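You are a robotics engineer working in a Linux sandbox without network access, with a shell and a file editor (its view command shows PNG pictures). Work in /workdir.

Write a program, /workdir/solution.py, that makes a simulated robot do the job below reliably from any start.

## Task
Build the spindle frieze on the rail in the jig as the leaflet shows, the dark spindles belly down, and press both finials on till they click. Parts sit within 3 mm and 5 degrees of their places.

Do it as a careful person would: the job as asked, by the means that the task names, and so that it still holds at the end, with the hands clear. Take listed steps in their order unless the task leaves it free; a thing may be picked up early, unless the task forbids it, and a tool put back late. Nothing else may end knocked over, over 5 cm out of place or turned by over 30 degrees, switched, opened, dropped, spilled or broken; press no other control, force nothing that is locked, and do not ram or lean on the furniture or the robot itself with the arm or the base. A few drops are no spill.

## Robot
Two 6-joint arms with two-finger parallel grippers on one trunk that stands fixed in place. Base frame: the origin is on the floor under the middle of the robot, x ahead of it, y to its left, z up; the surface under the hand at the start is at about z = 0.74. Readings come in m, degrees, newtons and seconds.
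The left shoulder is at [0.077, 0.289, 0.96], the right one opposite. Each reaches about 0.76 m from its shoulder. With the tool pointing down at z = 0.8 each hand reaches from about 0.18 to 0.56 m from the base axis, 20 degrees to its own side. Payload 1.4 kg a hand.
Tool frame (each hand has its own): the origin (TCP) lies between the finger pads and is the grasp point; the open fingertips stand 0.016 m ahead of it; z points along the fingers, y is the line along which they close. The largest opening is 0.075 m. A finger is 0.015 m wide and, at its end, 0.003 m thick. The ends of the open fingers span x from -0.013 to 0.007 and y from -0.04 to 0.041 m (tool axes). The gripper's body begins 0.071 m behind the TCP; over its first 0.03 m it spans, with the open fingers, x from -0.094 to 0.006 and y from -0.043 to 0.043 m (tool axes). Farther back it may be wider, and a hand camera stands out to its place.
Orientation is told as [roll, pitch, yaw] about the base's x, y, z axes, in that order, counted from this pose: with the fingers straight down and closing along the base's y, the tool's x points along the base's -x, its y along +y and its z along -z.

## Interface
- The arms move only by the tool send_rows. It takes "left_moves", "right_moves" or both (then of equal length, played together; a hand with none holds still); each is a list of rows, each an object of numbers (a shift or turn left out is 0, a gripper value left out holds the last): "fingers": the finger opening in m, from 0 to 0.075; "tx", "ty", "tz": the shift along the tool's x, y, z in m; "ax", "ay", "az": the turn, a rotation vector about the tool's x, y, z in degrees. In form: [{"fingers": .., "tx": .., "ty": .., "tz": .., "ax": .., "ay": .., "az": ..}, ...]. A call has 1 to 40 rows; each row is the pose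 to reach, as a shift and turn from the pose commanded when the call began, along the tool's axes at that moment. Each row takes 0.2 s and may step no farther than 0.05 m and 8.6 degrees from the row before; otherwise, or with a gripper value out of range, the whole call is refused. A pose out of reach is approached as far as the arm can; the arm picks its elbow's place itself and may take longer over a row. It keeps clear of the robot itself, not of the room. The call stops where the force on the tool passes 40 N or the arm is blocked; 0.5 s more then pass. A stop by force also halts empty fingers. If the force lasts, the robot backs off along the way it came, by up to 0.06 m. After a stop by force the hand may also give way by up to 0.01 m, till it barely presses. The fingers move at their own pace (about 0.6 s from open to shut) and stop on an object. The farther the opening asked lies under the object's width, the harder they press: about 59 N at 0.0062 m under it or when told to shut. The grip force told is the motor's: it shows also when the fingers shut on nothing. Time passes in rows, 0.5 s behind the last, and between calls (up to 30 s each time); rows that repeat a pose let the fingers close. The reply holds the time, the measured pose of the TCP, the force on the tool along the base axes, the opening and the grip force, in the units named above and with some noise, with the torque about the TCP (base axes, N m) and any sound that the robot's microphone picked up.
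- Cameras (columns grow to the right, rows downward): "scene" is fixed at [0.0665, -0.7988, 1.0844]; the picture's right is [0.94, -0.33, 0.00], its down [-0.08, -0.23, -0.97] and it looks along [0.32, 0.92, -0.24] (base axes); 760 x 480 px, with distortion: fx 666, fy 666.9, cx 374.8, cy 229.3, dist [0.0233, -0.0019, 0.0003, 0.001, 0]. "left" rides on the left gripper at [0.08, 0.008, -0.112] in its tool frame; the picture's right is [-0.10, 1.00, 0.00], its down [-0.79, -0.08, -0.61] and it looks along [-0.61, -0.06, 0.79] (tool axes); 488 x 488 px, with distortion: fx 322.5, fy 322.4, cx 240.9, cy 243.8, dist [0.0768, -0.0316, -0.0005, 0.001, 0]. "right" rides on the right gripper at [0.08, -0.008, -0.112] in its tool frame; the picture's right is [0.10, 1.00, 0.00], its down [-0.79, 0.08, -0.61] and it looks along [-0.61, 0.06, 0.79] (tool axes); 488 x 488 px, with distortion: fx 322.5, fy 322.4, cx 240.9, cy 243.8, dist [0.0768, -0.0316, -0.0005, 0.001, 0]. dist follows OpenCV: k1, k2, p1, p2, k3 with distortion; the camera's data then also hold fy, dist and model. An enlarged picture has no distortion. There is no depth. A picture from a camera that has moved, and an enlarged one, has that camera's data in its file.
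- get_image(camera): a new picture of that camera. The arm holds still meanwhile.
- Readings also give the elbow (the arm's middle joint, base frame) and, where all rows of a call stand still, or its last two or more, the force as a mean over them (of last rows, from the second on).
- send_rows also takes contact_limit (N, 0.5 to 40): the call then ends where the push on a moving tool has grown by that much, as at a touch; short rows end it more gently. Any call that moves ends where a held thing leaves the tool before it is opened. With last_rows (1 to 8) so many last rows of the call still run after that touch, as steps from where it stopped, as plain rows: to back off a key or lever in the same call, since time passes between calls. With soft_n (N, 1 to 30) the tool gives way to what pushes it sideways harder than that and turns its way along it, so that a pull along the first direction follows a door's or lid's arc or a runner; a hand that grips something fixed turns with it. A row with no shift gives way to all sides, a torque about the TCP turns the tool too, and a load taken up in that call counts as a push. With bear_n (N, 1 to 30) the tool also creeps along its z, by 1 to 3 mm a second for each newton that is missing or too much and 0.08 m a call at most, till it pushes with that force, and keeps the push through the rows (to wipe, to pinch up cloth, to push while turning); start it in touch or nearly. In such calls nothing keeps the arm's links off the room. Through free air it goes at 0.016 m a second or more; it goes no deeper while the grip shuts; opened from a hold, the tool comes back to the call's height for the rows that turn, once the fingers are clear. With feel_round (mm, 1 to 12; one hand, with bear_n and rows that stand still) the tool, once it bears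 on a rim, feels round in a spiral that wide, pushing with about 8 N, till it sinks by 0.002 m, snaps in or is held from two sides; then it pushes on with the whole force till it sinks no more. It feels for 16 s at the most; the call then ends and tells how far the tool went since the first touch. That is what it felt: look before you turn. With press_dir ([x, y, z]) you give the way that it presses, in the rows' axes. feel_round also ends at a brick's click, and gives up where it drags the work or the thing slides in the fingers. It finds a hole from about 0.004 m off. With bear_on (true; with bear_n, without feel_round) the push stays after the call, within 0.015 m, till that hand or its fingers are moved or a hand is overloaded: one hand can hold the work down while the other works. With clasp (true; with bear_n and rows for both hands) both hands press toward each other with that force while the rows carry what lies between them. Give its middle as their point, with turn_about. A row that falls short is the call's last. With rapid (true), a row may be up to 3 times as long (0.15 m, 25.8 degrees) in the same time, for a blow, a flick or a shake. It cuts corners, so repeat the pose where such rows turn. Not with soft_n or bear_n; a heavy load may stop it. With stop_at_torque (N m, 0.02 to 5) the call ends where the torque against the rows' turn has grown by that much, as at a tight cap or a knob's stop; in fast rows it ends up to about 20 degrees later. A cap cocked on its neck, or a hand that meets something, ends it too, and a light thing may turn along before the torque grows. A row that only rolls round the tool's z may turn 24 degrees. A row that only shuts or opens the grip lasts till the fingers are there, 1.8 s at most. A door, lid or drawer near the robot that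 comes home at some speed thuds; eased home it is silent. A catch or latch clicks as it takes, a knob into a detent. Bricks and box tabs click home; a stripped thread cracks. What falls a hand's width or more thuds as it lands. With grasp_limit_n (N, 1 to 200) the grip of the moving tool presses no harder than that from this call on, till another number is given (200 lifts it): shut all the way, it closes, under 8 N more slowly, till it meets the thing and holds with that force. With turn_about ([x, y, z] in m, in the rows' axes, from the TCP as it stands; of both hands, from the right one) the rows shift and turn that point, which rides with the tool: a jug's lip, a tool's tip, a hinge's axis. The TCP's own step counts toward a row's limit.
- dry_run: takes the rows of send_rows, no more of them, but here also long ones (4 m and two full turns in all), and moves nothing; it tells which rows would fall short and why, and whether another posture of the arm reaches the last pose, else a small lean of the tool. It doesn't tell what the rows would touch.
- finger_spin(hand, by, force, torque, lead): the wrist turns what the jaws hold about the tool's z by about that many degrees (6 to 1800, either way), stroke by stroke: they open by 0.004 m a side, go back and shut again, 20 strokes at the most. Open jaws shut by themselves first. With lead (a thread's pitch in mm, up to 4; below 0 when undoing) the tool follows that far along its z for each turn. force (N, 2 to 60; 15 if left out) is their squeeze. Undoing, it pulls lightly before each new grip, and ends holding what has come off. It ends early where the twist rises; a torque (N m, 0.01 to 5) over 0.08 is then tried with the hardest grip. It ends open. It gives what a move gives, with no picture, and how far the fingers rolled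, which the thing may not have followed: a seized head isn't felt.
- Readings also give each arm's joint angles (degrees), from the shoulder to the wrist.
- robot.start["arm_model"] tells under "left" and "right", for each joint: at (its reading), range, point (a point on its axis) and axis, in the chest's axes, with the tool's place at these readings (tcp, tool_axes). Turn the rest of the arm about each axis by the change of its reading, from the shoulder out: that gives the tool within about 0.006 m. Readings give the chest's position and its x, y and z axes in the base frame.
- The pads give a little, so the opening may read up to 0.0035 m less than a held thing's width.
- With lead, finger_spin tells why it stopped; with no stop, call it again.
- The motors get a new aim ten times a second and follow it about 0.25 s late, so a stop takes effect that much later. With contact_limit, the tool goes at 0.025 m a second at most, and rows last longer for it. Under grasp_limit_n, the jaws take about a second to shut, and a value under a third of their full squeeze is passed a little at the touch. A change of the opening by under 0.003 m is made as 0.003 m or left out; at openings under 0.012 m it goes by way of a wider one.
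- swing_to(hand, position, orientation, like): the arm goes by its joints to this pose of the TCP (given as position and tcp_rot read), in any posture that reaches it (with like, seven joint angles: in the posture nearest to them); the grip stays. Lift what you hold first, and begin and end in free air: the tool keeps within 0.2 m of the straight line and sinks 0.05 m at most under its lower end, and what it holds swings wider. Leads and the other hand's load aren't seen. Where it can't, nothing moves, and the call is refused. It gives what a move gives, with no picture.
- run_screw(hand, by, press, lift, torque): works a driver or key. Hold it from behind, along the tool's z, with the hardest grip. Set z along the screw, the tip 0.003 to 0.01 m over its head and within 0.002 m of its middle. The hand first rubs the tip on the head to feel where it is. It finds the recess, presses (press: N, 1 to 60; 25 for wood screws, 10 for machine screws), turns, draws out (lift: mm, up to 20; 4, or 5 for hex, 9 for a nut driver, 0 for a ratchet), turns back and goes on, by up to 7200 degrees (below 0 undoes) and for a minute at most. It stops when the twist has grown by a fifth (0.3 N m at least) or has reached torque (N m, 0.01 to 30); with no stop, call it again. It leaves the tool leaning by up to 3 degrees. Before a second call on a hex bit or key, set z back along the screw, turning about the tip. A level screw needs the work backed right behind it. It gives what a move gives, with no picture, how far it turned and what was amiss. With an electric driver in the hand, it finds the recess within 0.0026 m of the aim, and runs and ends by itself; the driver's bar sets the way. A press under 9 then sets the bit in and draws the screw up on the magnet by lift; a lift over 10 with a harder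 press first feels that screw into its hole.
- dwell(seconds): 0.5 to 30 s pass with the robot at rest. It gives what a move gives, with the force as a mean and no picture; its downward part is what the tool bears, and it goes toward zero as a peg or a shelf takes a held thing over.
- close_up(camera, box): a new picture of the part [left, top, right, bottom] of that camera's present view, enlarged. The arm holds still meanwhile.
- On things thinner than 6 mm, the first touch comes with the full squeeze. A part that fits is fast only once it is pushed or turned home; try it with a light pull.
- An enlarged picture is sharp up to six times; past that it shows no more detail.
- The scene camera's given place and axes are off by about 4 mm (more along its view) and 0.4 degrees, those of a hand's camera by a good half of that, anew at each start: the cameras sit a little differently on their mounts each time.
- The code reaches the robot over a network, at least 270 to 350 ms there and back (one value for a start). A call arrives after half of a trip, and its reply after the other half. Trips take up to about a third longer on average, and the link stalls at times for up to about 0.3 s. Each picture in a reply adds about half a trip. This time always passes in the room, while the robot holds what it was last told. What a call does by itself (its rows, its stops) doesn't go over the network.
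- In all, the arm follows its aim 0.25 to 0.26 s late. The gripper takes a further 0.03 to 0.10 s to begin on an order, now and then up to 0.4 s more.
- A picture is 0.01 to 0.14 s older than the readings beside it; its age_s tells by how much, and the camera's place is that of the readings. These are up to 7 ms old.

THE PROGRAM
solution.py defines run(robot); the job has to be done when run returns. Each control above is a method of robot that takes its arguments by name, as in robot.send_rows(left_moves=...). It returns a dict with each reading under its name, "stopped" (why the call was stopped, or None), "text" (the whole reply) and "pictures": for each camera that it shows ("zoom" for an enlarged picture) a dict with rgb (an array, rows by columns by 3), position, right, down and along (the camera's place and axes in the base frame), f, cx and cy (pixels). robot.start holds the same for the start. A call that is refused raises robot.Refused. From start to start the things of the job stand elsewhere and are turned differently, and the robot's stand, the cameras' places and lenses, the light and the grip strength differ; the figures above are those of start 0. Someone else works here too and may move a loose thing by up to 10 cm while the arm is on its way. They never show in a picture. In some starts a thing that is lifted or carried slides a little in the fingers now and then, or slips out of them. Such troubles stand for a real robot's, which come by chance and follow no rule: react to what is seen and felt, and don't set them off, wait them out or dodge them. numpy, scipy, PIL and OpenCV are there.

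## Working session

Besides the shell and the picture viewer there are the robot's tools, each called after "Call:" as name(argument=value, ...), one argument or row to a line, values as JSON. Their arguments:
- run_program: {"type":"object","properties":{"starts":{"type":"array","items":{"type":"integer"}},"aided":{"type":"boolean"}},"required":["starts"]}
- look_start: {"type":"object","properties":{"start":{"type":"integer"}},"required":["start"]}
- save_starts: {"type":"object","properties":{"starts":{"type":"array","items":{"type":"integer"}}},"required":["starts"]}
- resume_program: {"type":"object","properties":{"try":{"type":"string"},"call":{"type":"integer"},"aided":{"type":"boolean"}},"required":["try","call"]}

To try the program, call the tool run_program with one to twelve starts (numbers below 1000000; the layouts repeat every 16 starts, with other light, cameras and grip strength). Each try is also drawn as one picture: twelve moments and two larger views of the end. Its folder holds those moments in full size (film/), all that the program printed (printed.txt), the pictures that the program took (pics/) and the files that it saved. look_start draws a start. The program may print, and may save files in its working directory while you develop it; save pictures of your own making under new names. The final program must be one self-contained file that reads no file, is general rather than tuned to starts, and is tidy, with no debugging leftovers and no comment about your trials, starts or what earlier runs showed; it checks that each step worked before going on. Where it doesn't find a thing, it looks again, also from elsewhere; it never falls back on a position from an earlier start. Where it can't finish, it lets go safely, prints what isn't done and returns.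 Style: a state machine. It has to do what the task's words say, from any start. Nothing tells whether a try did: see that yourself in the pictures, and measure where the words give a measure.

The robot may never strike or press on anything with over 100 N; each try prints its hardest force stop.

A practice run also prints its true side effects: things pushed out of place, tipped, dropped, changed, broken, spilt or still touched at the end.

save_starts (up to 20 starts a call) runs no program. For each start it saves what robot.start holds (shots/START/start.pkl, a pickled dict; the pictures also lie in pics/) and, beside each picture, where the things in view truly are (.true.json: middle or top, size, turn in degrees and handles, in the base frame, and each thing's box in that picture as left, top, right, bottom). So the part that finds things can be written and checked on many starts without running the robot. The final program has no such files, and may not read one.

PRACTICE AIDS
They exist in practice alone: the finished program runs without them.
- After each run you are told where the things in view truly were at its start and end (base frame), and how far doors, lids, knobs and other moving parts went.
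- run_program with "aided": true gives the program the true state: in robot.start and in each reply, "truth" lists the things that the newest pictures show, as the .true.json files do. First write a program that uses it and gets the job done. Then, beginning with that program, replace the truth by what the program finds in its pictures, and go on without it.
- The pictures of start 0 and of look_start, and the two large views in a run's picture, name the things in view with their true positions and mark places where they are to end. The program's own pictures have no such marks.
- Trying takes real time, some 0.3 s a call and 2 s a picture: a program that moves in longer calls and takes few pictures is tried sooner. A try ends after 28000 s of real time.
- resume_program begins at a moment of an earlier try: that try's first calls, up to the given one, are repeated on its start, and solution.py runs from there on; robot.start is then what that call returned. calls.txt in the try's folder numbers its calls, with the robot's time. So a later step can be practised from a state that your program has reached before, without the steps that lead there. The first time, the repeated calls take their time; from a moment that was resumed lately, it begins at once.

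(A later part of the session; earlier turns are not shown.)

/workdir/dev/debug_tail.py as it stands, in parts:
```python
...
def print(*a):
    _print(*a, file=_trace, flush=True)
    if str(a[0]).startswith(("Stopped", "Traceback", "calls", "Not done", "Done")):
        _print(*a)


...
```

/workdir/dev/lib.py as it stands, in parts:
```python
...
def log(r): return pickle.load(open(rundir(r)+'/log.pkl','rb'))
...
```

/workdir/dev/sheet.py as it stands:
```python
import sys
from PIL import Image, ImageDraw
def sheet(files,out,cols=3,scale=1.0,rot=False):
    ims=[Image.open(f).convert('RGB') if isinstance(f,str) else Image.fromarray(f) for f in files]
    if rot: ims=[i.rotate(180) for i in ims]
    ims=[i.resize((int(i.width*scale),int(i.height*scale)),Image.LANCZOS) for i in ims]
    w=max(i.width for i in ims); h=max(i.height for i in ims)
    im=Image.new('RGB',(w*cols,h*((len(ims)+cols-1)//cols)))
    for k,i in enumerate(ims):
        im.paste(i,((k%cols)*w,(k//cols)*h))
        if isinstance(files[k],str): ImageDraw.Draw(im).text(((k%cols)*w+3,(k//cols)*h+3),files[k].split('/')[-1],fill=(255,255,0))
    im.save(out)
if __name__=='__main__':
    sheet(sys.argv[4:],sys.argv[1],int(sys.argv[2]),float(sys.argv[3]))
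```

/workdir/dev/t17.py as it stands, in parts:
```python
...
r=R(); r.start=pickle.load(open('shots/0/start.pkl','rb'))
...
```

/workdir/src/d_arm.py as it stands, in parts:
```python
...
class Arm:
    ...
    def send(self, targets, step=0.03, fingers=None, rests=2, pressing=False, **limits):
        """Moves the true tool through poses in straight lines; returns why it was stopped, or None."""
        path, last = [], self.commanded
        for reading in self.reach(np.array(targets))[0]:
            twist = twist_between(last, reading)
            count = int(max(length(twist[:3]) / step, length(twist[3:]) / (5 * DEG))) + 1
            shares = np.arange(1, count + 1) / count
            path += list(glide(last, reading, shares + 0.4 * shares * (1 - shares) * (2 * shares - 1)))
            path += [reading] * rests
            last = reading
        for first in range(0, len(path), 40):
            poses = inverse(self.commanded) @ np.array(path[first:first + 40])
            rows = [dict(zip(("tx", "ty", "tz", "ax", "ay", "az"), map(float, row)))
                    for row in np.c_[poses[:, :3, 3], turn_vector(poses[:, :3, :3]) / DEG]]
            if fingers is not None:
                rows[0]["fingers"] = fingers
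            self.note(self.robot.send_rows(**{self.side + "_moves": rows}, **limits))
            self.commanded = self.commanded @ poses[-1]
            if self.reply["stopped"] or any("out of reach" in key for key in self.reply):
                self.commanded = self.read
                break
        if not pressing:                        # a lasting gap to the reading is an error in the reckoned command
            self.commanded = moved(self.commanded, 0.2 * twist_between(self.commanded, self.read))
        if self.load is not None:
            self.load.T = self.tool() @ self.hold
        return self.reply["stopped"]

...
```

```bash
cd /workdir && cat src/e_plan.py src/f_bench.py
```

```text
# ---------------------------------------------------------------- planning

HOVER = 12 * MM             # a part is carried off and brought in this far clear of its seat
STAND_OFF = 45 * MM         # the fingers come in, and leave, over this length along their own line
TILTS = np.radians(np.arange(0, 80, 5))


class Kind:
    """How a kind of part is gripped and put in (mm).

    Its width between the pads; the spots to hold it by, as height and distance toward the
    hand; how many turns about its upright leave it the same; how deep it goes into its seat.
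    """

    def __init__(self, width, spots, turns, depth, heading=0):
        self.width, self.depth, self.round = width * MM, depth * MM, turns > 4
        self.opening = self.width + 17 * MM
        self.spins = spun(np.arange(turns) * 2 * np.pi / turns)
        height, back = np.repeat(spots, len(TILTS), axis=0).T
        tilt = np.tile(TILTS, len(spots))
        grips = pose(np.c_[-back, 0 * back, height] * MM, pointing(tilt, 0)) @ place(0, 0, -PAD)
        self.grips = self.spins @ (spun(heading * DEG) @ grips)[:, None]       # by (spot, tilt) and spin
        self.costs = (0.5 * np.abs(tilt / DEG - 15) + np.maximum(tilt / DEG - 30, 0) * (height + 20) / 100
                      + 0.1 * (height[0] - height) + 0.3 * np.abs(back))


SPINDLE = Kind(19, [(95.5, 0)], 24, 11)
KINDS = {"ball spindle": SPINDLE, "vase spindle": SPINDLE, "post": Kind(28, [(85, 0), (70, 0), (55, 0)], 4, 13),
         "finial": Kind(26, [(17, 0)], 24, 12),
         "top rail": Kind(36, [(17, 0), (17, 15), (17, 30), (17, 45), (17, -30)], 2, 34, heading=90)}


def clearance(poses, skin, obstacles, horizon=25 * MM):
    """The least room to spare round the skin at each pose."""
    points, room = skin
    world = (points @ poses[:, :3, :3].transpose(0, 2, 1) + poses[:, None, :3, 3]).reshape(-1, 3)
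    nearest = np.min([body.distance(world, horizon) for body in obstacles], axis=0)
    return (nearest.reshape(len(poses), -1) - room).min(axis=1)


def pose_cost(arm, stages, skin, obstacles, least_room=2.5 * DEG, least_spare=0.0):
    """Cost of bringing the hand to each pose of the first stage and on through the others (inf: can't)."""
    first = stages[0]
    heading = np.arctan2(-first[:, 0, 1], first[:, 1, 1]) - arm.chain.bearing(first[:, :3, 3])
    cost = 0.08 * np.abs(np.angle(np.exp(1j * heading))) / DEG
    cost[cost > 10] = np.inf
    room, spare = np.full(len(first), np.inf), np.full(len(first), np.inf)
    for poses in stages:
        live = np.isfinite(cost) & (room > least_room) & (spare > least_spare)
        if live.any():
            room[live] = np.minimum(room[live], arm.reach(poses[live])[1])
            live &= room > least_room
        if live.any():
            spare[live] = np.minimum(spare[live], clearance(poses[live], skin, obstacles))
    cost += 2 * np.maximum(6 - room / DEG, 0) + 3 * np.maximum(2 - spare / MM, 0)
    return np.where((room > least_room) & (spare > least_spare), cost, np.inf)


def grip_stages(tools, kind):
    return [tools, shifted(tools, (kind.depth + HOVER) * UP), tools @ pose(-STAND_OFF * UP)]


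def best_grips(arm, part, T, obstacles):
    """For each (height, tilt): the cheapest tool pose to grip the part where it has the pose T, and its cost."""
    kind = KINDS[part.name]
    tools = T @ kind.grips
    cost = pose_cost(arm, grip_stages(tools.reshape(-1, 4, 4), kind), arm.skin(kind.opening),
                     obstacles + [make(part.name, T)]).reshape(tools.shape[:2])
    return tools[np.arange(len(tools)), cost.argmin(axis=1)], cost.min(axis=1)


def route(arm, goal, obstacles, rng, opening=None):
    """Poses to pass through on a free way to the goal; None if no way is found."""
    start, skin = arm.tool(), arm.skin(opening)
    ends = np.array([start, goal])
    end_spare, end_room = clearance(ends, skin, obstacles), arm.reach(ends)[1]
    ways = [ends]
    for size in np.linspace(0.3, 1.6, 240):
        twists = size * rng.normal([-0.03, 0, 0.05, 0, -0.1, 0], [0.04, 0.04, 0.05, 0, 0.15, 0], (2, 6))
        vias = moved(ends, twists)[rng.permutation([True, rng.random() < 0.6])]
        ways.append(np.array([start, *vias, goal]))
    steps = [length(twist_between(way[:-1], way[1:]) * [1, 1, 1, 0.15, 0.15, 0.15]) for way in ways]
    for k in np.argsort([legs.sum() + 0.03 * len(legs) for legs in steps]):
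        way = ways[k]
        path = np.concatenate([glide(A, B, np.linspace(0, 1, int(size / 0.012) + 2))
                               for A, B, size in zip(way[:-1], way[1:], steps[k])])
        from_ends = length(path[:, None, :3, 3] - ends[:, :3, 3])
        needed = np.minimum(12 * MM, (end_spare - 1.5 * MM + 0.15 * np.maximum(from_ends - 0.03, 0)).min(axis=1))
        if (clearance(path, skin, obstacles) >= needed).all() and arm.reach(path)[1].min() >= min(DEG, *end_room):
            return list(way[1:])
    return None


def viewpoint(arm, point, obstacles, distance=0.26, lean=10, side=0):
    """A tool pose whose camera has the point in the free part of its picture; None if there is none."""
    tilt, swing, far = (a.ravel() for a in np.meshgrid(TILTS[:13], np.radians(np.arange(-75, 76, 15)), [1, 1.2, 1.45]))
    axes = pointing(tilt, arm.chain.bearing(point) + swing)
    rays = axes @ arm.mount[:3, :3] @ unit(np.array([0, -0.4, 1])) * (far * distance)[:, None]
    tools = pose(point - rays - axes @ arm.mount[:3, 3], axes)
    cost = pose_cost(arm, [tools, tools @ pose(15 * MM * UP)], arm.skin(), obstacles)
    cost += 0.4 * np.abs(tilt / DEG - lean) + 0.15 * np.abs(swing / DEG - side) + 30 * (far - 1)
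    others = [body for body in obstacles if body.distance(point[None], 0.01)[0] > 5 * MM]
    cost += 30 * (first_hit(others, point, -rays)[0] < 1)
    return tools[cost.argmin()] if np.isfinite(cost.min()) else None


# ---------------------------------------------------------------- what is where

def keep_out(width, length_, z0, z1, x, y, T=None):
    return Body("keep out", [Box(width, length_, z0, z1, x, y)], T=T)


class Bench:
    """The bench as the robot knows it, and the ways of looking at it."""

    def __init__(self, arms, rng):
        self.arms, self.rng = arms, rng
        self.stand = Body("stand", [Box(270, 900, 500, 865, x=35)]
                          + [Box(130, 130, 865, 1150, x=55, y=y) for y in (300, -300)])
        self.T, self.fixed, self.zones = None, [], []
        self.parts, self.settled = [], []       # settled parts stand in a hole, so their place is exact

    def set_frame(self, T):
        self.T = T
        self.fixed = [make(name, T) for name in ("table", "jig", "racks")]
        self.zones = [keep_out(100, 680, 0, 330, 50, 0, T @ place(72, 0, 0) @ pose(axes=turn([0, 33 * DEG, 0]))),
                      keep_out(600, 300, 0, 90, 100, -580, T), keep_out(600, 300, 0, 500, 100, 720, T)]

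    def other(self, arm):
        return self.arms[1 - self.arms.index(arm)]

    def bodies(self, arm):
        """All that the arm's camera may see, the other hand included."""
        other = self.other(arm)
        width = other.opening / MM
        hand = Body("hand", WRIST + [Box(105, width + 48, -58, -25, x=-45), Box(50, width + 24, -25, 16, x=-17)],
                    T=other.tool())
        return self.fixed + self.parts + [self.stand, hand]

    def obstacles(self, arm, but=None):
        return [body for body in self.bodies(arm) + self.zones if body is not arm.load and body is not but]

    def look(self, arm, touching=False):
        """Takes a picture and places its camera by the fixed things in it."""
        view = arm.picture()
        view.arm = arm
        self.place_camera(view, touching)
        return view

    def place_camera(self, view, touching=False, slack=0.0):
        arm = view.arm
        predicted, load = view.T.copy(), arm.load
        if load is not None:
            load.T = arm.tool() @ arm.hold
        cov = 2 * arm.camera_doubt() + (spread(4, 1) if touching else spread(0.5 + slack / MM, 0.1 + slack * 60))
        edges, information = fit(view, self.bodies(arm), self.fixed[1:] + self.settled, view, cov, self.rng)
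        share, count = edges.support()
        view.placed = share > 0.6 and count >= 40
        if not view.placed:
            view.T = predicted
        elif not touching and not slack:
            arm.learn(view, information, cov)
        if load is not None:
            load.T = view.T @ inverse(arm.mount) @ arm.hold
        return view.placed

    def locate(self, view, part, cov, by_holes=False):
        """Fits a part to a picture; returns how well it matches (0 to 1) and its remaining covariance."""
        bodies = [body for body in self.bodies(view.arm) if body is not part] + [part]
        edges, information = fit(view, bodies, [part], part, cov, self.rng)
        share, count = edges.support()
        if by_holes:
            share = min(share, edges.support(holes_only=True)[0] + 0.2)
        return share * min(1.0, count / 24), np.linalg.inv(information + np.linalg.inv(cov))

    def best_match(self, view, guesses, cov):
        """The guess, each a part with a pose, that matches the picture best after fitting, and its score."""
        scores = [self.locate(view, guess, cov, guess.name == "top rail")[0] for guess in guesses]
        return guesses[int(np.argmax(scores))], max(scores)

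    def find_frame(self, arm):
        """Finds the jig and the racks in a picture taken from where the arm is."""
        self.fixed = []
        view = arm.picture()
        view.arm = arm
        plan = laid_flat(view, TABLE_HEIGHT + 25 * MM, [self.stand])
        for _, T in spot(plan, [make("jig"), make("racks")], np.radians(np.arange(-20, 21, 2)))[:2]:
            self.set_frame(T)
            view.T = arm.tool() @ arm.mount
            if self.place_camera(view, slack=8 * MM):
                seen, read = view.T @ inverse(arm.mount), arm.tool()
                # The wrist's roll is read too coarsely to tell a small turn of the bench.
                yaw = turn_vector(T[:3, :3])[2] + twist_between(seen, read)[5]
                yaw = np.sign(yaw) * max(abs(yaw) - 6 * DEG, 0.0)
                tool_on_bench = (inverse(T) @ seen)[:3, 3]
                origin = read[:3, 3] - turn(yaw * UP) @ tool_on_bench
                self.set_frame(pose((origin[0], origin[1], TABLE_HEIGHT), turn(yaw * UP)))
                view.T = arm.tool() @ arm.mount
                return self.place_camera(view)
        return False
```

```bash
cd /workdir && cat src/g_job.py dev/debug_tail.py dev/lib.py dev/build.sh
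```

```text
# ---------------------------------------------------------------- the job

class Stuck(Exception):
    """The job can't go on."""


class Seat:
    """A place of the frieze, and the part that is in it."""

    def __init__(self, name, y, z):
        self.name, self.offset, self.part = name, place(0, y, z), None

    def __str__(self):
        return f"{self.name} at {self.offset[1, 3] / MM:+.0f} mm along the rail"


def leaflet_order():
    """The seats in the leaflet's order; within a step, the one farthest from the rack comes first."""
    top = RAIL_TOP + SHAFT
    return ([Seat("ball spindle", y, RAIL_TOP) for y in HOLES[::-2]]
            + [Seat("vase spindle", y, RAIL_TOP) for y in HOLES[-2::-2]]
            + [Seat("post", y, RAIL_TOP) for y in (MORTISE, -MORTISE)] + [Seat("top rail", 0, top)]
            + [Seat("finial", y, top + TOP_RAIL_HEIGHT) for y in (MORTISE, -MORTISE)])


class Job:
    """The state machine: each state is a method that returns the next state, or None at the end."""

    def __init__(self, robot):
        self.robot, self.rng = robot, np.random.default_rng(1)
        self.arms = [Arm(robot, "left"), Arm(robot, "right")]
        self.bench = Bench(self.arms, self.rng)
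        self.seats = leaflet_order()
        self.seat = self.part = self.arm = self.grip = self.goal = None
        self.tries = 0

    def run(self):
        state = self.survey
        while state is not None:
            try:
                state = state()
            except (Stuck, self.robot.Refused) as trouble:
                print("Stopped:", trouble)
                state = None

    # ---- moving

    def travel(self, arm, goal, opening=None):
        """Takes a hand to a pose on a free way; returns whether it got there."""
        for _ in range(3):
            way = route(arm, goal, self.bench.obstacles(arm), self.rng)
            if way is None:
                return False
            arm.send(way, step=0.03 if arm.load is None else 0.02, fingers=opening)
            if self.load_lost(arm):
                return False
            miss = twist_between(arm.tool(), goal)
            if length(miss[:3]) < 6 * MM and length(miss[3:]) < 3 * DEG:
                return True
        return False

    def park(self, arm):
        home = pose((0.28, 0.36 * arm.sign, 1.02), pointing(8 * DEG, 0))
        if length(arm.tool()[:3, 3] - home[:3, 3]) > 0.02 and not self.travel(arm, home):
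            raise Stuck(f"the {arm.side} hand can't be taken out of the way")

    def view_of(self, arm, point, **wishes):
        """A picture of a point from a good place, or None if the arm has none."""
        target = viewpoint(arm, point, self.bench.obstacles(arm), **wishes)
        if target is None or not self.travel(arm, target):
            return None
        return self.bench.look(arm)

    def nearest_arm(self, point):
        return min(self.arms, key=lambda arm: length(point - arm.chain.points[0]))

    @staticmethod
    def load_lost(arm):
        return arm.load is not None and arm.opening < KINDS[arm.load.name].width - 9 * MM

    # ---- states

    def survey(self):
        """Finds the jig and lets each arm learn its errors."""
        left, right = self.arms
        for arm in self.arms:
            arm.send([pose((0.30, 0.30 * arm.sign, 1.02), pointing(8 * DEG, 0))], fingers=WIDE_OPEN)
        for arm, x, y in ((left, 0.36, 0.10), (right, 0.36, -0.10), (left, 0.30, 0.05), (right, 0.40, -0.15)):
            self.park(self.bench.other(arm))
            arm.send([pose((x, y, 1.02), pointing(10 * DEG, 0))])
            if self.bench.find_frame(arm):
                return self.take_stock
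        raise Stuck("the jig wasn't found")

    def take_stock(self):
        """Finds the spindles and posts in their racks."""
        bench = self.bench
        racks = ((self.arms[0], SPINDLE_SLOTS, RACK_Y, ("ball spindle", "vase spindle")),
                 (self.arms[1], POST_SLOTS, -RACK_Y, ("post",)))
        for arm, slots, y, names in racks:
            self.park(bench.other(arm))
            self.view_of(arm, apply(bench.T, [0, 0.5 * y * MM, 0.03]), distance=0.33)
            slots = {x: make(names[0], bench.T @ place(x, y, RACK_TOP)) for x in slots}
            bench.parts += slots.values()
            for attempt in range(6):
                if not slots:
                    break
                middle = apply(bench.T, np.array([np.mean(list(slots)[:3]), y, 70]) * MM)
                view = self.view_of(arm, middle, distance=0.27, lean=15, side=arm.sign * (45, 20, -30)[attempt % 3])
                for x in list(slots) if view is not None and view.placed else []:
                    T = slots[x].T
                    bench.parts.remove(slots[x])
                    part, score = bench.best_match(view, [make(name, T) for name in names], spread(0.6, 0.4))
                    print(x, part.name, round(score, 2))
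                    part.T = T
                    slots[x] = part
                    bench.parts.append(part)
                    if score > 0.7:
                        bench.settled.append(slots.pop(x))
            for part in slots.values():
                bench.parts.remove(part)
        return self.find_loose

    def find_loose(self):
        bench = self.bench
        arm = self.arms[1]
        for attempt in range(4):
            view = self.view_of(arm, apply(bench.T, np.array([-65, -RACK_Y, 35]) * MM), distance=0.2,
                                side=(-30, 30, 0, 60)[attempt])
            while view is not None and sum(part.name == "finial" for part in bench.parts) < 2:
                guesses = [make("finial", bench.T @ place(x, -RACK_Y, RACK_TOP)) for x in range(-135, 6, 14)]
                part, score = bench.best_match(view, guesses, spread([7, 8, 0.2], 0.1))
                print("finial", round(score, 2))
                if score < 0.75:
                    break
                bench.parts.append(part)
            if sum(part.name == "finial" for part in bench.parts) == 2:
                break
        for attempt, y in enumerate((-80, 80, -160, 160)):
            point = apply(bench.T, np.array([-120, y, 20]) * MM)
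            arm = self.nearest_arm(point)
            self.park(bench.other(arm))
            view = self.view_of(arm, point, distance=0.36, lean=0)
            if view is None:
                continue
            plan = laid_flat(view, TABLE_HEIGHT + 15 * MM, bench.bodies(arm)[1:])
            guesses = [make("top rail", T) for _, T in spot(plan, [make("top rail")], np.radians(np.arange(-90, 90, 3)))[:2]]
            part, score = bench.best_match(view, guesses, spread([4, 12, 0.2], [0.1, 0.1, 1.5], guesses[0].T[:3, :3]))
            print("top rail", round(score, 2))
            if score > 0.75:
                bench.parts.append(part)
                break
        return self.choose

    def choose(self):
        """Takes the next open seat and a part for it."""
        self.seat = next((seat for seat in self.seats if seat.part is None), None)
        if self.seat is None:
            return self.finish
        taken = [seat.part for seat in self.seats]
        free = [part for part in self.bench.parts if part.name == self.seat.name and part not in taken]
        if not free:
            raise Stuck(f"no {self.seat.name} was found")
        self.part, self.tries = min(free, key=lambda part: part.T[0, 3]), 0
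        return self.plan

    def stopovers(self):
        """Places where the part may be set down for a new grip."""
        bench, name = self.bench, self.part.name
        if name == "finial":
            spots = [bench.T @ place(x, y, 0) for x in (-80, -130) for y in (-120, -40, 40)]
        else:
            spots = [bench.T @ seat.offset for seat in self.seats if seat.part is None and seat is not self.seat
                     and seat.name.split()[-1] == name.split()[-1]]
        return [T for T in spots if all(length(T[:3, 3] - part.T[:3, 3]) > 0.03 for part in bench.parts)]

    def plan(self):
        """Chooses the hand and its grip, and whether the part goes straight to its seat or by a stopover."""
        self.tries += 1
        if self.tries > 8:
            raise Stuck(f"the {self.seat} can't be put in")
        part, seat = self.part, self.bench.T @ self.seat.offset
        own = KINDS[part.name].costs

        def grips_at(T):
            return [best_grips(arm, part, T, [body for body in self.bench.obstacles(arm, but=part) if body.name != "hand"])
                    for arm in self.arms]

        def leg(source, target):
            cost = np.array([a[1] + b[1] + own for a, b in zip(source, target)])
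            hand, grip = np.unravel_index(cost.argmin(), cost.shape)
            return cost.min(), self.arms[hand], source[hand][0][grip]

        here, there = grips_at(part.T), grips_at(seat)
        cost, self.arm, tool = leg(here, there)
        self.goal = seat
        for T in self.stopovers() if cost > 30 else []:
            between = grips_at(T)
            first, second = leg(here, between), leg(between, there)
            if 20 + first[0] * 0.5 + second[0] < cost:
                cost, self.arm, tool, self.goal = 20 + first[0] * 0.5 + second[0], first[1], first[2], T
        if not np.isfinite(cost):
            raise Stuck(f"no hand can take the {part.name} to its place")
        self.grip = inverse(part.T) @ tool
        print(self.seat, self.arm.side, "cost", round(cost), "tilt", round(np.degrees(np.arccos(-tool[2, 2]))),
              "direct" if self.goal is seat else "stopover")
        return self.pick

    def resting_spread(self, part):
        if part in self.bench.settled:
            return spread(0.5, 0.6)
        return spread([3, 3, 0.3], [0.2, 0.2, 1.5])

    def pick(self):
        """Closes the fingers round the part and draws it out."""
        arm, part, bench = self.arm, self.part, self.bench
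        kind = KINDS[part.name]
        self.park(bench.other(arm))
        if not self.travel(arm, part.T @ self.grip @ pose(-STAND_OFF * UP), WIDE_OPEN if part.name == "top rail" else kind.opening):
            return self.plan
        for step in range(5):
            view, before = bench.look(arm), part.T.copy()
            score, _ = bench.locate(view, part, self.resting_spread(part))
            if score < 0.6:
                part.T = before
                if step == 0:
                    raise Stuck(f"the {part.name} isn't there")
            if part in bench.settled:
                part.T = before
            miss = twist_between(arm.tool(), part.T @ self.grip)
            if length(miss[:3]) < 1.5 * MM and abs(miss[:3] @ arm.tool()[:3, 1]) < 0.8 * MM:
                break
            arm.send([part.T @ self.grip], step=0.015, fingers=kind.opening)
        hold = inverse(arm.tool()) @ part.T
        arm.set_fingers(0)
        print("  grip", arm.opening, arm.reply[arm.side + "_grip_force"], arm.force)
        if abs(arm.opening - kind.width + 1 * MM) > 4 * MM:
            raise Stuck("bad grip")
        if part in bench.settled:
            bench.settled.remove(part)
        arm.load, arm.hold = part, hold
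        arm.send([shifted(arm.tool(), (kind.depth + HOVER) * UP)], step=0.008)
        return self.carry

    def measure_load(self, touching=False):
        """Looks where the held part truly is; returns how well it matched."""
        arm, part, bench = self.arm, self.part, self.bench
        view = bench.look(arm, touching)
        tool = view.T @ inverse(arm.mount)
        lever = carried_over(part.T[:3, 3] - apply(tool, PAD * MM * UP))
        before = part.T.copy()
        score, cov = bench.locate(view, part, lever @ spread([1.5, 0.6, 1.5], [1, 2.5, 1], tool[:3, :3]) @ lever.T)
        if score < 0.55:
            part.T = before
        arm.hold = inverse(tool) @ part.T
        if part.name == "top rail" and self.observing:
            view = bench.look(bench.other(arm))
            score2, cov = bench.locate(view, part, cov + spread(0.3, 0.05) + spread([0.1, 3, 0.1], 0.01))
            arm.hold = inverse(tool) @ part.T
            print("   observer", round(score2, 2))
        return score

    def carry(self):
        """Brings the part over its goal."""
        arm, part, bench = self.arm, self.part, self.bench
        kind = KINDS[part.name]
        self.observing = False
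        print("  lifted", self.measure_load(), arm.opening)
        goals = self.goal @ kind.spins
        tools = goals @ inverse(arm.hold)
        cost = pose_cost(arm, grip_stages(tools, kind), arm.skin(kind.opening), bench.obstacles(arm), 0.3 * DEG, -3 * MM)
        if not np.isfinite(cost.min()):
            raise Stuck("no way to the goal")
        self.goal = goals[cost.argmin()]
        if not self.travel(arm, shifted(tools[cost.argmin()], (kind.depth + HOVER) * UP)):
            raise Stuck("no way")
        if part.name == "top rail":
            other = bench.other(arm)
            self.observing = self.view_of(other, apply(bench.T, np.array([0, other.sign * 140, 150]) * MM), distance=0.2, lean=35) is not None
        return self.insert

    def insert(self):
        """Lines the part up over its goal and lowers it in."""
        arm, part = self.arm, self.part
        kind = KINDS[part.name]
        for step in range(8):
            score = self.measure_load()
            over = shifted(self.goal, (kind.depth + 3 * MM) * UP)
            miss = twist_between(part.T, over)
            if kind.round:
                miss[3:] -= part.T[:3, 2] * (miss[3:] @ part.T[:3, 2])
            print("  align", round(score, 2), np.round(miss[:3] / MM, 1), np.round(miss[3:] / DEG, 1))
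            if length(miss[:2]) < 1.0 * MM and abs(miss[2]) < 2 * MM and length(miss[3:]) < (0.25 if part.name == "top rail" else 0.8) * DEG:
                break
            arm.send([moved(part.T, miss) @ inverse(arm.hold)], step=0.005)
        force = arm.force
        down = (self.goal[2, 3] - part.T[2, 3] - 1 * MM) * UP
        stopped = arm.send([shifted(arm.tool(), down)], step=0.003, pressing=True, contact_limit=15)
        print("  down", stopped, arm.force - force, arm.reply["text"].split("\n")[0][:100])
        if part.name == "finial":
            stopped = arm.send([shifted(arm.tool(), -0.02 * UP)], step=0.002, pressing=True)
            print("  press", stopped, arm.force - force, arm.reply["text"])
        score = self.measure_load(touching=True)
        miss = twist_between(part.T, self.goal)
        print("  in", round(score, 2), np.round(miss[:3] / MM, 1), np.round(miss[3:] / DEG, 1))
        return self.release

    def release(self):
        arm, part, bench = self.arm, self.part, self.bench
        arm.load = None
        arm.set_fingers(KINDS[part.name].opening)
        arm.send([arm.tool() @ pose(-STAND_OFF * UP)], step=0.015)
        view = bench.look(arm)
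        score, _ = bench.locate(view, part, spread(2, 2))
        miss = twist_between(part.T, self.goal)
        print("  released", round(score, 2), np.round(miss[:3] / MM, 1), np.round(miss[3:] / DEG, 1))
        if length(miss[:3]) > 3 * MM:
            raise Stuck("not in")
        at_seat = length(self.goal[:3, 3] - (bench.T @ self.seat.offset)[:3, 3]) < MM
        if at_seat or part.name != "finial":
            part.T = self.goal
            bench.settled.append(part)
        if at_seat:
            self.seat.part = part
            return self.choose
        return self.plan

    def finish(self):
        for arm in self.arms:
            self.park(arm)


def run(robot):
    Job(robot).run()


# ================= practice-only instrumentation
import pickle, time, traceback
_LOG = []
_np = np
np.set_printoptions(precision=2, suppress=True, linewidth=200)
_Job_run = run
_locate, _place_camera = Bench.locate, Bench.place_camera
_print = print
_trace = open("trace.txt", "w")


def print(*a):
    _print(*a, file=_trace, flush=True)
    if str(a[0]).startswith(("Stopped", "Traceback", "calls", "Not done", "Done")):
        _print(*a)


def _edges(view, bodies, wanted):
    try:
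        e = Edges(view, bodies, wanted)
        e.project()
        off, cl = e.measure(1.0)
        return e.uv.astype(np.float32), e.kind, (np.abs(off) < 1.2) & (cl > .3)
    except Exception:
        return np.zeros((0, 2)), np.zeros(0, int), np.zeros(0, bool)


def _truth_of(view, part, bench):
    name = {"post": "end post", "finial": "acorn finial"}.get(part.name, part.name)
    mid = {"post": 60, "finial": 18, "top rail": 11}.get(part.name, 50)
    truth = getattr(view, "truth", None) or []
    rail = [t for t in truth if t["name"] == "bottom rail"]
    if rail:
        Bench.true_origin = np.array([*rail[0]["centre"][:2], .74])
    c = [np.array(t["centre"]) - Bench.true_origin for t in truth if t["name"] == name and "size" in t and hasattr(Bench, "true_origin")]
    if not c:
        return None
    mine = apply(inverse(bench.T) @ part.T, mid * MM * UP)
    return min((mine - x for x in c), key=length) / MM


def locate(self, view, part, cov, *a, **k):
    before = part.T.copy()
    out = _locate(self, view, part, cov, *a, **k)
    bodies = [b for b in self.bodies(view.arm) if b is not part] + [part]
    _LOG.append(dict(kind="locate", n=view.n, name=part.name, before=before, T=part.T.copy(), score=out[0], cov=cov, cam=view.T.copy(),
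                     edges=_edges(view, bodies, [part]), err=_truth_of(view, part, self), held=part is view.arm.load, bench=self.T))
    return out


def place_camera(self, view, *a, **k):
    before = view.T.copy()
    out = _place_camera(self, view, *a, **k)
    e = _edges(view, self.bodies(view.arm), self.fixed[1:] + self.settled)
    _LOG.append(dict(kind="camera", n=view.n, side=view.arm.side, before=before, T=view.T.copy(), placed=out, edges=e, bench=self.T,
                     blocked=np.packbits(view.blocked), mount=view.arm.mount, opening=view.arm.opening, angles=view.arm.angles, read=view.read,
                     world=[(b.name, b.T.copy(), b in self.settled) for b in self.parts], other=self.other(view.arm).tool(), truth=view.truth))
    if not out:
        print("   !! camera not placed, picture", view.n, len(e[0]), round(float(np.mean(e[2])), 2) if len(e[0]) else 0)
    return out


_picture = Arm.picture


def picture(self):
    view = _picture(self)
    view.n, view.truth = self.robot.calls, self.robot.last.get("truth")
    return view


Bench.locate, Bench.place_camera, Arm.picture = locate, place_camera, picture


class _Robot:
    def __init__(self, robot):
        self._r, self.calls, self.start, self.Refused, self.last = robot, 0, robot.start, robot.Refused, robot.start

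    def __getattr__(self, name):
        def call(**kw):
            self.calls += 1
            self.last = r = getattr(self._r, name)(**kw)
            _LOG.append(dict(kind="call", n=self.calls, name=name, kw=kw, reply={k: v for k, v in r.items() if k not in ("pictures", "truth")}))
            if r.get("stopped"):
                print("   [call %d stopped: %s]" % (self.calls, r["stopped"]))
            return r
        return call


def run(robot):
    t0 = time.time()
    robot = _Robot(robot)
    try:
        _Job_run(robot)
    except Exception:
        print(traceback.format_exc())
    finally:
        pickle.dump(_LOG, open("log.pkl", "wb"))
        print("calls", robot.calls, "real", round(time.time() - t0), "cpu", round(time.process_time()))
import sys,pickle,time,glob,json,os
sys.path.insert(0,'/workdir/dev')
for f in sorted(glob.glob('/workdir/src/[a-z]_*.py')): exec(compile(open(f).read(),f,'exec'))
from PIL import Image
from sheet import sheet
np.set_printoptions(precision=2,suppress=True,linewidth=220)
def rundir(r): return sorted(glob.glob(f'/workdir/runs/{r}*'))[0]
def log(r): return pickle.load(open(rundir(r)+'/log.pkl','rb'))
def pic(r,n):
    f=[f for f in glob.glob(rundir(r)+f'/pics/{n:03d}_*.png') if 'scene' not in f][0]
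    c=json.load(open(f[:-3]+'json')); c['rgb']=np.array(Image.open(f).convert('RGB')); return c
def overlay(r,n,L=None,s=1.5,crop=None,gain=1.3):
    L=L or log(r); rgb=pic(r,n)['rgb']; im=cv2.resize(np.clip(rgb*gain,0,255).astype(np.uint8),None,fx=s,fy=s,interpolation=cv2.INTER_CUBIC)
    ev=[e for e in L if e['n']==n and e['kind']!='call']; cams=[e for e in ev if e['kind']=='camera'][-1:]; locs=[e for e in ev if e['kind']=='locate']
    if len(locs)>3: locs=sorted(locs,key=lambda e:-e['score'])[:3]
    txt=f'{n}'
    for e in cams+locs:
        if e['kind']=='camera':
            b=np.unpackbits(e['blocked'])[:rgb.shape[0]*rgb.shape[1]].reshape(rgb.shape[:2]); m=cv2.resize(b,im.shape[1::-1],interpolation=cv2.INTER_NEAREST)>0; im[m]=np.clip(im[m].astype(int)+[0,0,35],0,255)
            txt+=f" {e['side'][0]} {'ok' if e['placed'] else 'NOT'} {np.mean(e['edges'][2]) if len(e['edges'][2]) else 0:.2f}"
        else: txt+=f" | {e['name'][:4]} {e['score']:.2f}"
        for u,k,ok in zip(*e['edges']):
            x,y=np.round((u+.5)*s-.5).astype(int); im[max(y,0):y+2,max(x,0):x+2]=((0,255,255) if e['kind']=='camera' else (255,255,0)) if ok else (255,0,0)
    if crop: im=np.ascontiguousarray(im[int(crop[1]*s):int(crop[3]*s),int(crop[0]*s):int(crop[2]*s)])
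    cv2.putText(im,txt,(4,im.shape[0]-6),0,.5,(255,255,255),1,cv2.LINE_AA)
    return im
def readpose(rep,h): return pose(rep[h+'_position'],Rotation.from_euler('xyz',rep[h+'_tcp_rot'],degrees=True).as_matrix()@np.diag([-1.,1,-1]))
if __name__=='__main__':
    r=sys.argv[1]; L=log(r); ns=list(map(int,sys.argv[2:]))
    if not ns:
        for e in L:
            if e['kind']=='locate': print(e['n'],e['name'],'held' if e['held'] else '',round(e['score'],2),'at',(inverse(e['bench'])@e['T'])[:3,3]/MM,'moved',twist_between(e['before'],e['T'])/np.r_[[MM]*3,[DEG]*3],'err',e['err'])
    else:
        k=len(ns); sheet([overlay(r,n,L,s=1.5 if k<=4 else 1.0,crop=(0,0,488,400)) for n in ns],'/workdir/pics/a.png',2 if k<=4 else 3)
#!/bin/bash
cd /workdir; cat src/[a-z]_*.py > solution.py
if [ "$1" != final ]; then cat dev/debug_tail.py >> solution.py; fi
python3 -c "import ast;ast.parse(open('solution.py').read())" && wc -l solution.py
```

```bash
cd /workdir && cat runs/009_start0/trace.txt | tail -30; cat runs/009_start7/trace.txt | tail -8; cat dev/t17.py dev/t18.py; cat > dev/t19.py <<'E'
from lib import *
L=log(sys.argv[1])
for e in L:
    if e['kind']=='call' and e['name']=='send_rows':
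        kw=e['kw']; h='left' if 'left_moves' in kw else 'right'; rows=kw[h+'_moves']; r=e['reply']
        print(e['n'],h[0],len(rows),{k:round(v,4) for k,v in rows[-1].items()},r[h+'_position'],r[h+'_tcp_rot'],r['stopped'],[k for k in r if 'reach' in k])
E
python3 dev/t19.py 009_start0 | tail -25
```

```text
ball spindle at +104 mm along the rail left cost 0 tilt 15 direct
  grip 0.0175 59.1 [ 2.4 -0.1  2.9]
  lifted 0.9358974358974359 0.0175
  align 0.85 [ 0.1  0.7 -9.2] [-0.1  0.  -0. ]
  align 0.84 [-0.4  1.  -1.8] [-0.1  0.  -0. ]
  align 0.86 [ 1.2  1.2 -0.3] [ 0.2 -0.1 -0. ]
  align 0.84 [ 0.3  0.1 -0. ] [ 0.2 -0.2 -0. ]
  down None [0.8 0.1 2. ] t: 134.8
  in 0.85 [-0.3  0.1 -0.3] [ 0.3 -0.2 -0.1]
  released 0.98 [-0.4  0.2 -0.2] [ 0.1  0.1 -0.1]
vase spindle at -52 mm along the rail left cost 1 tilt 15 direct
  grip 0.0173 59.1 [-1.7  0.3  0. ]
  lifted 0.9615384615384616 0.0173
  align 0.92 [  1.6   0.9 -11.1] [-0.1  0.4  0. ]
  align 0.92 [ 0.   0.2 -1.9] [ 0.  -0.1  0. ]
  down None [ 2.3 -3.3  2.4] t: 165.3
  in 0.94 [ 0.3 -0.5 -1.8] [-0.1 -0.1  0.1]
  released 0.94 [ 0.1 -0.1  0.8] [-0.1 -0.1  0.1]
vase spindle at +52 mm along the rail left cost 1 tilt 15 direct
  grip 0.0175 58.8 [ 0.2 -0.2  2.3]
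  lifted 1.0 0.0175
  align 0.79 [-1.2 -1.2 -8.3] [-0.2  0.2  0. ]
  align 0.78 [-0.8  1.4 -2. ] [0.3 0.2 0. ]
  align 0.73 [ 0.1  0.9 -0.6] [0.3 0.2 0. ]
  down None [ 1.6 -2.   2.5] t: 199.3
  in 0.83 [ 0.5  0.1 -0.7] [0.4 0.4 0.3]
  released 0.98 [-0.2  0.4  0.9] [-0.1 -0.1  0.3]
post at +156 mm along the rail right cost 17 tilt 30 direct
Stopped: the left hand can't be taken out of the way
calls 116 real 138 cpu 31
  align 0.88 [ 0.1  0.8 -2.3] [ 0.1  0.3 -0. ]
  align 0.86 [ 0.6  0.5 -1.9] [ 0.2  0.3 -0. ]
  down None [-0.7  0.5  4.7] t: 208.9
  in 0.96 [ 0.4 -0.1 -1.2] [ 0.1  0.4 -0.1]
  released 0.95 [-0.1  0.  -0.2] [-0.1 -0.  -0.1]
post at +156 mm along the rail right cost 33 tilt 15 stopover
Stopped: row 1 steps farther than a row can; nothing moved
calls 120 real 141 cpu 31
from lib import *
class R: pass
r=R(); r.start=pickle.load(open('shots/0/start.pkl','rb'))
job=Job(r); b=job.bench; b.set_frame(pose((.51,-.005,.74)))
b.parts=[make(s.name,b.T@s.offset) for s in job.seats[:8]]
part=b.parts[-1]; kind=KINDS['top rail']; G,_=kind.grips()
for arm in job.arms:
  for off in(0,30,60):
    tools=shifted(part.T@G[:,1 if arm.side=='left' else 0],[0,arm.sign*off*MM,0]); obs=[o for o in b.obstacles(arm) if o.name!='hand']
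    print(arm.side,off)
    for st in grip_stages(tools)+[shifted(tools,.042*UP)]:
        print('  room',(arm.reach(st)[1]/DEG).round(0)[:12],'spare',(clearance(st,arm.skin(kind.opening),obs)/MM).round(0)[:12])
from lib import *
L=pickle.load(open('runs/007_start0/log.pkl','rb')); ims=[]; k=0
for n,kw,r,c in L:
    if 'right_position' in r: last=r
    if n=='close_up' and k<2:
        T=readpose(last,'right'); s=3
        a,z=np.meshgrid(np.arange(-130*s,130*s)/s*1e-3,np.arange(-170*s,30*s)/s*1e-3)
        W=T[:3,3]+a[...,None]*T[:3,0 if k==0 else 1]+z[...,None]*T[:3,2]
        v=View(r['pictures']['zoom']); uv=v.pixels(W.reshape(-1,3)).reshape(*a.shape,2).astype(np.float32)
        im=np.clip(cv2.remap(v.rgb,uv[...,0],uv[...,1],cv2.INTER_CUBIC)*2.2,0,255).astype(np.uint8)
        for zz in range(-160,30,10):
            cv2.putText(im,str(zz),(0,(zz+170)*s+4),0,0.35,(255,255,0))
            for aa in range(-120,121,10): cv2.circle(im,((aa+130)*s,(zz+170)*s),1,(255,0,0) if aa==0 or zz==0 else (0,255,255),-1)
        for b in WRIST: cv2.rectangle(im,(int((b.lo[k]/MM+130)*s),int((b.lo[2]/MM+170)*s)),(int((b.hi[k]/MM+130)*s),int((b.hi[2]/MM+170)*s)),(255,255,0),1)
        ims.append(im); k+=1
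sheet(ims,'pics/a.png',2)
74 l 5 {'tx': -0.0015, 'ty': 0.0008, 'tz': -0.0449, 'ax': -0.0795, 'ay': -0.0015, 'az': 0.0021} [0.4007, 0.1012, 0.9195] [-0.5, -16.6, -30.6] None []
76 l 9 {'tx': 0.1854, 'ty': 0.0808, 'tz': -0.0418, 'ax': -5.3946, 'ay': 0.1882, 'az': -14.1202} [0.2809, 0.267, 0.9084] [0.7, -16.4, -15.9] None []
78 l 6 {'tx': 0.0015, 'ty': -0.0012, 'tz': 0.0455, 'ax': 0.0643, 'ay': 0.0407, 'az': 0.1171} [0.2899, 0.2645, 0.8639] [0.7, -16.3, -15.9] None []
80 l 3 {'tx': 0.0001, 'ty': -0.0003, 'tz': 0.0002, 'ax': -0.0104, 'ay': 0.0003, 'az': 0.0513} [0.2893, 0.264, 0.863] [0.7, -16.3, -16.0] None []
82 l 3 {'fingers': 0.0} [0.2898, 0.264, 0.8626] [0.6, -16.2, -16.0] None []
83 l 5 {'tx': -0.0064, 'ty': 0.0007, 'tz': -0.022, 'ax': 0.0965, 'ay': 0.1438, 'az': -0.0245} [0.2903, 0.2633, 0.8838] [0.6, -16.1, -15.9] None []
85 l 23 {'tx': -0.1989, 'ty': -0.2835, 'tz': 0.0349, 'ax': 8.8802, 'ay': -0.9409, 'az': 28.6226} [0.404, -0.0635, 0.9051] [0.5, -17.3, -45.9] None []
87 l 5 {'tx': 0.0024, 'ty': 0.0017, 'tz': 0.0096, 'ax': 0.2454, 'ay': -0.0624, 'az': -0.0898} [0.4067, -0.0627, 0.896] [0.0, -17.1, -45.6] None []
89 l 8 {'tx': 0.004, 'ty': -0.0003, 'tz': 0.0147, 'ax': 0.0943, 'ay': 0.0622, 'az': -0.0796} [0.4064, -0.063, 0.8817] [0.0, -17.0, -45.7] None []
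91 l 3 {'fingers': 0.036} [0.4072, -0.0633, 0.8812] [0.0, -17.0, -45.6] None []
92 l 6 {'tx': -0.0017, 'ty': 0.0005, 'tz': -0.0464, 'ax': -0.1251, 'ay': 0.0301, 'az': -0.0453} [0.399, -0.0554, 0.9241] [0.0, -16.9, -45.7] None []
94 l 16 {'tx': 0.1939, 'ty': 0.254, 'tz': -0.0396, 'ax': -13.342, 'ay': 0.4601, 'az': -42.7979} [0.442, 0.2645, 0.9046] [0.3, -16.5, -1.2] None []
96 l 6 {'tx': 0.0011, 'ty': 0.0007, 'tz': 0.0454, 'ax': -0.1542, 'ay': -0.0669, 'az': -0.184} [0.456, 0.2641, 0.8635] [0.4, -16.6, -0.8] None []
98 l 3 {'tx': 0.0002, 'ty': -0.0011, 'tz': 0.0003, 'ax': -0.0337, 'ay': -0.0358, 'az': 0.1435} [0.4551, 0.2631, 0.8627] [0.4, -16.5, -0.8] None []
100 l 3 {'fingers': 0.0} [0.4547, 0.2633, 0.8623] [0.3, -16.5, -0.8] None []
101 l 5 {'tx': -0.0066, 'ty': 0.0001, 'tz': -0.0225, 'ax': 0.1981, 'ay': 0.1611, 'az': -0.1028} [0.4549, 0.2635, 0.8838] [0.3, -16.4, -0.7] None []
103 l 19 {'tx': 0.0369, 'ty': -0.223, 'tz': -0.0307, 'ax': 9.1654, 'ay': -0.4195, 'az': 28.5476} [0.4086, 0.0415, 0.9012] [-0.1, -16.9, -30.7] None []
105 l 4 {'tx': 0.002, 'ty': -0.0014, 'tz': 0.0091, 'ax': 0.2772, 'ay': 0.2004, 'az': 0.1366} [0.4084, 0.0395, 0.8946] [-0.6, -17.0, -30.7] None []
107 l 3 {'tx': 0.0003, 'ty': 0.0006, 'tz': 0.0008, 'ax': -0.0151, 'ay': 0.2023, 'az': -0.0273} [0.4083, 0.0401, 0.8931] [-0.6, -16.9, -30.6] None []
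109 l 8 {'tx': 0.0041, 'ty': 0.0001, 'tz': 0.0145, 'ax': 0.1192, 'ay': -0.1781, 'az': -0.0734} [0.4077, 0.0403, 0.8785] [-0.5, -16.9, -30.7] None []
111 l 3 {'fingers': 0.036} [0.4076, 0.0405, 0.8784] [-0.5, -16.9, -30.7] None []
112 l 6 {'tx': -0.0003, 'ty': 0.0002, 'tz': -0.0456, 'ax': -0.1512, 'ay': -0.0777, 'az': 0.0854} [0.3973, 0.047, 0.9197] [-0.5, -16.8, -30.8] None []
114 l 14 {'tx': 0.2154, 'ty': 0.2061, 'tz': -0.1711, 'ax': -8.4094, 'ay': 7.8002, 'az': -28.714} [0.2849, 0.3571, 1.0203] [1.5, -9.2, -1.5] None []
115 l 3 {'tx': 0.0026, 'ty': 0.0168, 'tz': -0.0033, 'ax': 0.0161, 'ay': 0.0039, 'az': -0.2086} [0.2813, 0.3748, 1.0243] [1.6, -9.3, -0.9] None []
116 l 3 {'tx': -0.0001, 'ty': -0.0, 'tz': 0.0003, 'ax': 0.0643, 'ay': 0.0326, 'az': 0.0342} [0.2813, 0.3748, 1.0243] [1.6, -9.3, -0.9] None []
```

```bash
cd /workdir && python3 - <<'E'
p='src/d_arm.py'; s=open(p).read()
s=s.replace("self.commanded = self.commanded @ poses[-1]","self.commanded = path[first + len(rows) - 1]")
open(p,'w').write(s)
E
dev/build.sh
```

```text
1398 solution.py
```

Call:
run_program(
  starts=[0,7,9],
  aided=true,
)

```text
start 0: the program ran to its end; ended at 409 s after 242 calls; force stops 0; side effects: none; picture: runs/010_start0/film.png
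truly, at the start (base frame, m): top rail middle [0.291, 0.031, 0.751], turned 96.0 degrees; ball spindle middle [0.345, 0.265, 0.81], turned -90.0 degrees; vase spindle middle [0.29, 0.265, 0.81], turned -90.0 degrees; ball spindle middle [0.4, 0.265, 0.81], turned -90.0 degrees; vase spindle middle [0.455, 0.265, 0.81], turned -90.0 degrees; ball spindle middle [0.51, 0.265, 0.81], turned -90.0 degrees; end post middle [0.435, -0.275, 0.82], turned -90.0 degrees; end post middle [0.5, -0.275, 0.82], turned -90.0 degrees; acorn finial middle [0.309, -0.281, 0.778], turned -87.0 degrees; acorn finial middle [0.38, -0.269, 0.778], turned -103.0 degrees; bottom rail middle [0.41, -0.005, 0.763], turned -90.0 degrees; leaflet middle [0.666, -0.064, 0.873], turned -88.0 degrees
truly, at the end (base frame, m): top rail middle [0.41, -0.006, 0.885], turned 90.0 degrees; ball spindle middle [0.41, -0.109, 0.824], turned -121.0 degrees; vase spindle middle [0.41, -0.057, 0.824], turned -121.0 degrees; ball spindle middle [0.41, -0.006, 0.824], turned -136.0 degrees; vase spindle middle [0.41, 0.047, 0.824], turned -121.0 degrees; ball spindle middle [0.41, 0.099, 0.824], turned -120.0 degrees; end post middle [0.41, 0.151, 0.834], turned 0.0 degrees; end post middle [0.41, -0.161, 0.834], turned -90.0 degrees; acorn finial middle [0.41, 0.151, 0.916], turned -36.0 degrees; acorn finial middle [0.38, -0.269, 0.778], turned -103.0 degrees; bottom rail middle [0.41, -0.005, 0.763], turned -90.0 degrees; brass lever middle [0.288, -0.515, 0.755], turned -90.0 degrees; steel lever middle [0.345, -0.515, 0.755], turned -90.0 degrees; copper lever middle [0.401, -0.515, 0.755], turned -90.0 degrees; dead bolt middle [0.475, -0.494, 0.748], turned -90.0 degrees; leaflet middle [0.666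, -0.064, 0.873], turned -88.0 degrees
truly, parts that move: lift crank wheel turns from 0 (shut) to 2880 (open) degrees: -0 at the start, -0 to -0 on the way, -0 at the end
Stopped: not in
calls 242 real 308 cpu 55

start 7: the program ran to its end; ended at 430 s after 250 calls; force stops 0; side effects: none; picture: runs/010_start7/film.png
truly, at the start (base frame, m): top rail middle [0.295, 0.025, 0.751], turned 80.0 degrees; ball spindle middle [0.345, 0.315, 0.81], turned -90.0 degrees; vase spindle middle [0.29, 0.315, 0.81], turned -90.0 degrees; ball spindle middle [0.4, 0.315, 0.81], turned -90.0 degrees; vase spindle middle [0.455, 0.315, 0.81], turned -90.0 degrees; ball spindle middle [0.51, 0.315, 0.81], turned -90.0 degrees; end post middle [0.435, -0.225, 0.82], turned -90.0 degrees; end post middle [0.5, -0.225, 0.82], turned -90.0 degrees; acorn finial middle [0.314, -0.236, 0.778], turned -89.0 degrees; acorn finial middle [0.372, -0.219, 0.778], turned -89.0 degrees; bottom rail middle [0.41, 0.045, 0.763], turned -90.0 degrees
truly, at the end (base frame, m): top rail middle [0.41, 0.046, 0.885], turned 90.0 degrees; ball spindle middle [0.409, -0.058, 0.824], turned -135.0 degrees; vase spindle middle [0.409, -0.007, 0.824], turned -135.0 degrees; ball spindle middle [0.409, 0.045, 0.824], turned -120.0 degrees; vase spindle middle [0.41, 0.097, 0.824], turned -120.0 degrees; ball spindle middle [0.41, 0.149, 0.824], turned -120.0 degrees; end post middle [0.41, 0.201, 0.834], turned 90.0 degrees; end post middle [0.41, -0.111, 0.834], turned -90.0 degrees; acorn finial middle [0.314, -0.236, 0.778], turned -89.0 degrees; acorn finial middle [0.372, -0.219, 0.778], turned -89.0 degrees; bottom rail middle [0.41, 0.045, 0.763],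 turned -90.0 degrees; leaflet middle [0.686, -0.048, 0.873], turned -94.0 degrees
truly, parts that move: lift crank wheel turns from 0 (shut) to 2880 (open) degrees: -0 at the start, -0 to -0 on the way, -0 at the end
Stopped: not in
calls 250 real 308 cpu 54

start 9: the program ran to its end; ended at 334 s after 195 calls; force stops 0; side effects: none; picture: runs/010_start9/film.png
truly, at the start (base frame, m): top rail middle [0.236, -0.009, 0.751], turned -88.0 degrees; ball spindle middle [0.295, 0.215, 0.81], turned -90.0 degrees; vase spindle middle [0.24, 0.215, 0.81], turned -90.0 degrees; ball spindle middle [0.35, 0.215, 0.81], turned -90.0 degrees; vase spindle middle [0.405, 0.215, 0.81], turned -90.0 degrees; ball spindle middle [0.46, 0.215, 0.81], turned -90.0 degrees; end post middle [0.385, -0.325, 0.82], turned -90.0 degrees; end post middle [0.45, -0.325, 0.82], turned -90.0 degrees; acorn finial middle [0.244, -0.315, 0.778], turned -89.0 degrees; acorn finial middle [0.343, -0.337, 0.778], turned -90.0 degrees; bottom rail middle [0.36, -0.055, 0.763], turned -90.0 degrees; leaflet middle [0.686, -0.161, 0.873], turned -85.0 degrees; dead bolt middle [0.425, -0.544, 0.748], turned -90.0 degrees; copper lever middle [0.351, -0.565, 0.755], turned -90.0 degrees; steel lever middle [0.295, -0.565, 0.755], turned -90.0 degrees; latch bolt middle [0.485, -0.55, 0.747], turned -90.0 degrees
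truly, at the end (base frame, m): top rail middle [0.236, -0.009, 0.751], turned -88.0 degrees; ball spindle middle [0.36, -0.159, 0.824], turned -120.0 degrees; vase spindle middle [0.359, -0.107, 0.824], turned -90.0 degrees; ball spindle middle [0.359, -0.055, 0.824], turned -120.0 degrees; vase spindle middle [0.36, -0.003, 0.824], turned -120.0 degrees; ball spindle middle [0.36, 0.049, 0.824], turned -135.0 degrees; end post middle [0.36, 0.101, 0.834], turned 0.0 degrees; end post middle [0.36, -0.211, 0.834], turned -90.0 degrees; acorn finial middle [0.244, -0.315, 0.778], turned -89.0 degrees; acorn finial middle [0.343, -0.337, 0.778], turned -90.0 degrees; bottom rail middle [0.36, -0.055, 0.763], turned -90.0 degrees; lift crank wheel middle [0.23, 0.66, 1.017], turned to -0.0 degrees (shut 0.0, open 2880.0); leaflet middle [0.686, -0.161, 0.873], turned -85.0 degrees; dead bolt middle [0.425, -0.544, 0.748], turned -90.0 degrees; copper lever middle [0.351, -0.565, 0.755], turned -90.0 degrees; steel lever middle [0.295, -0.565, 0.755], turned -90.0 degrees
truly, parts that move: lift crank wheel turns from 0 (shut) to 2880 (open) degrees: -0 at the start, -0 to -0 on the way, -0 at the end; lift brake lever turns from 0 (shut) to 25 (open) degrees: -0 at the start, -0 to -0 on the way, -0 at the end
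Stopped: no hand can take the top rail to its place
calls 195 real 243 cpu 45
```

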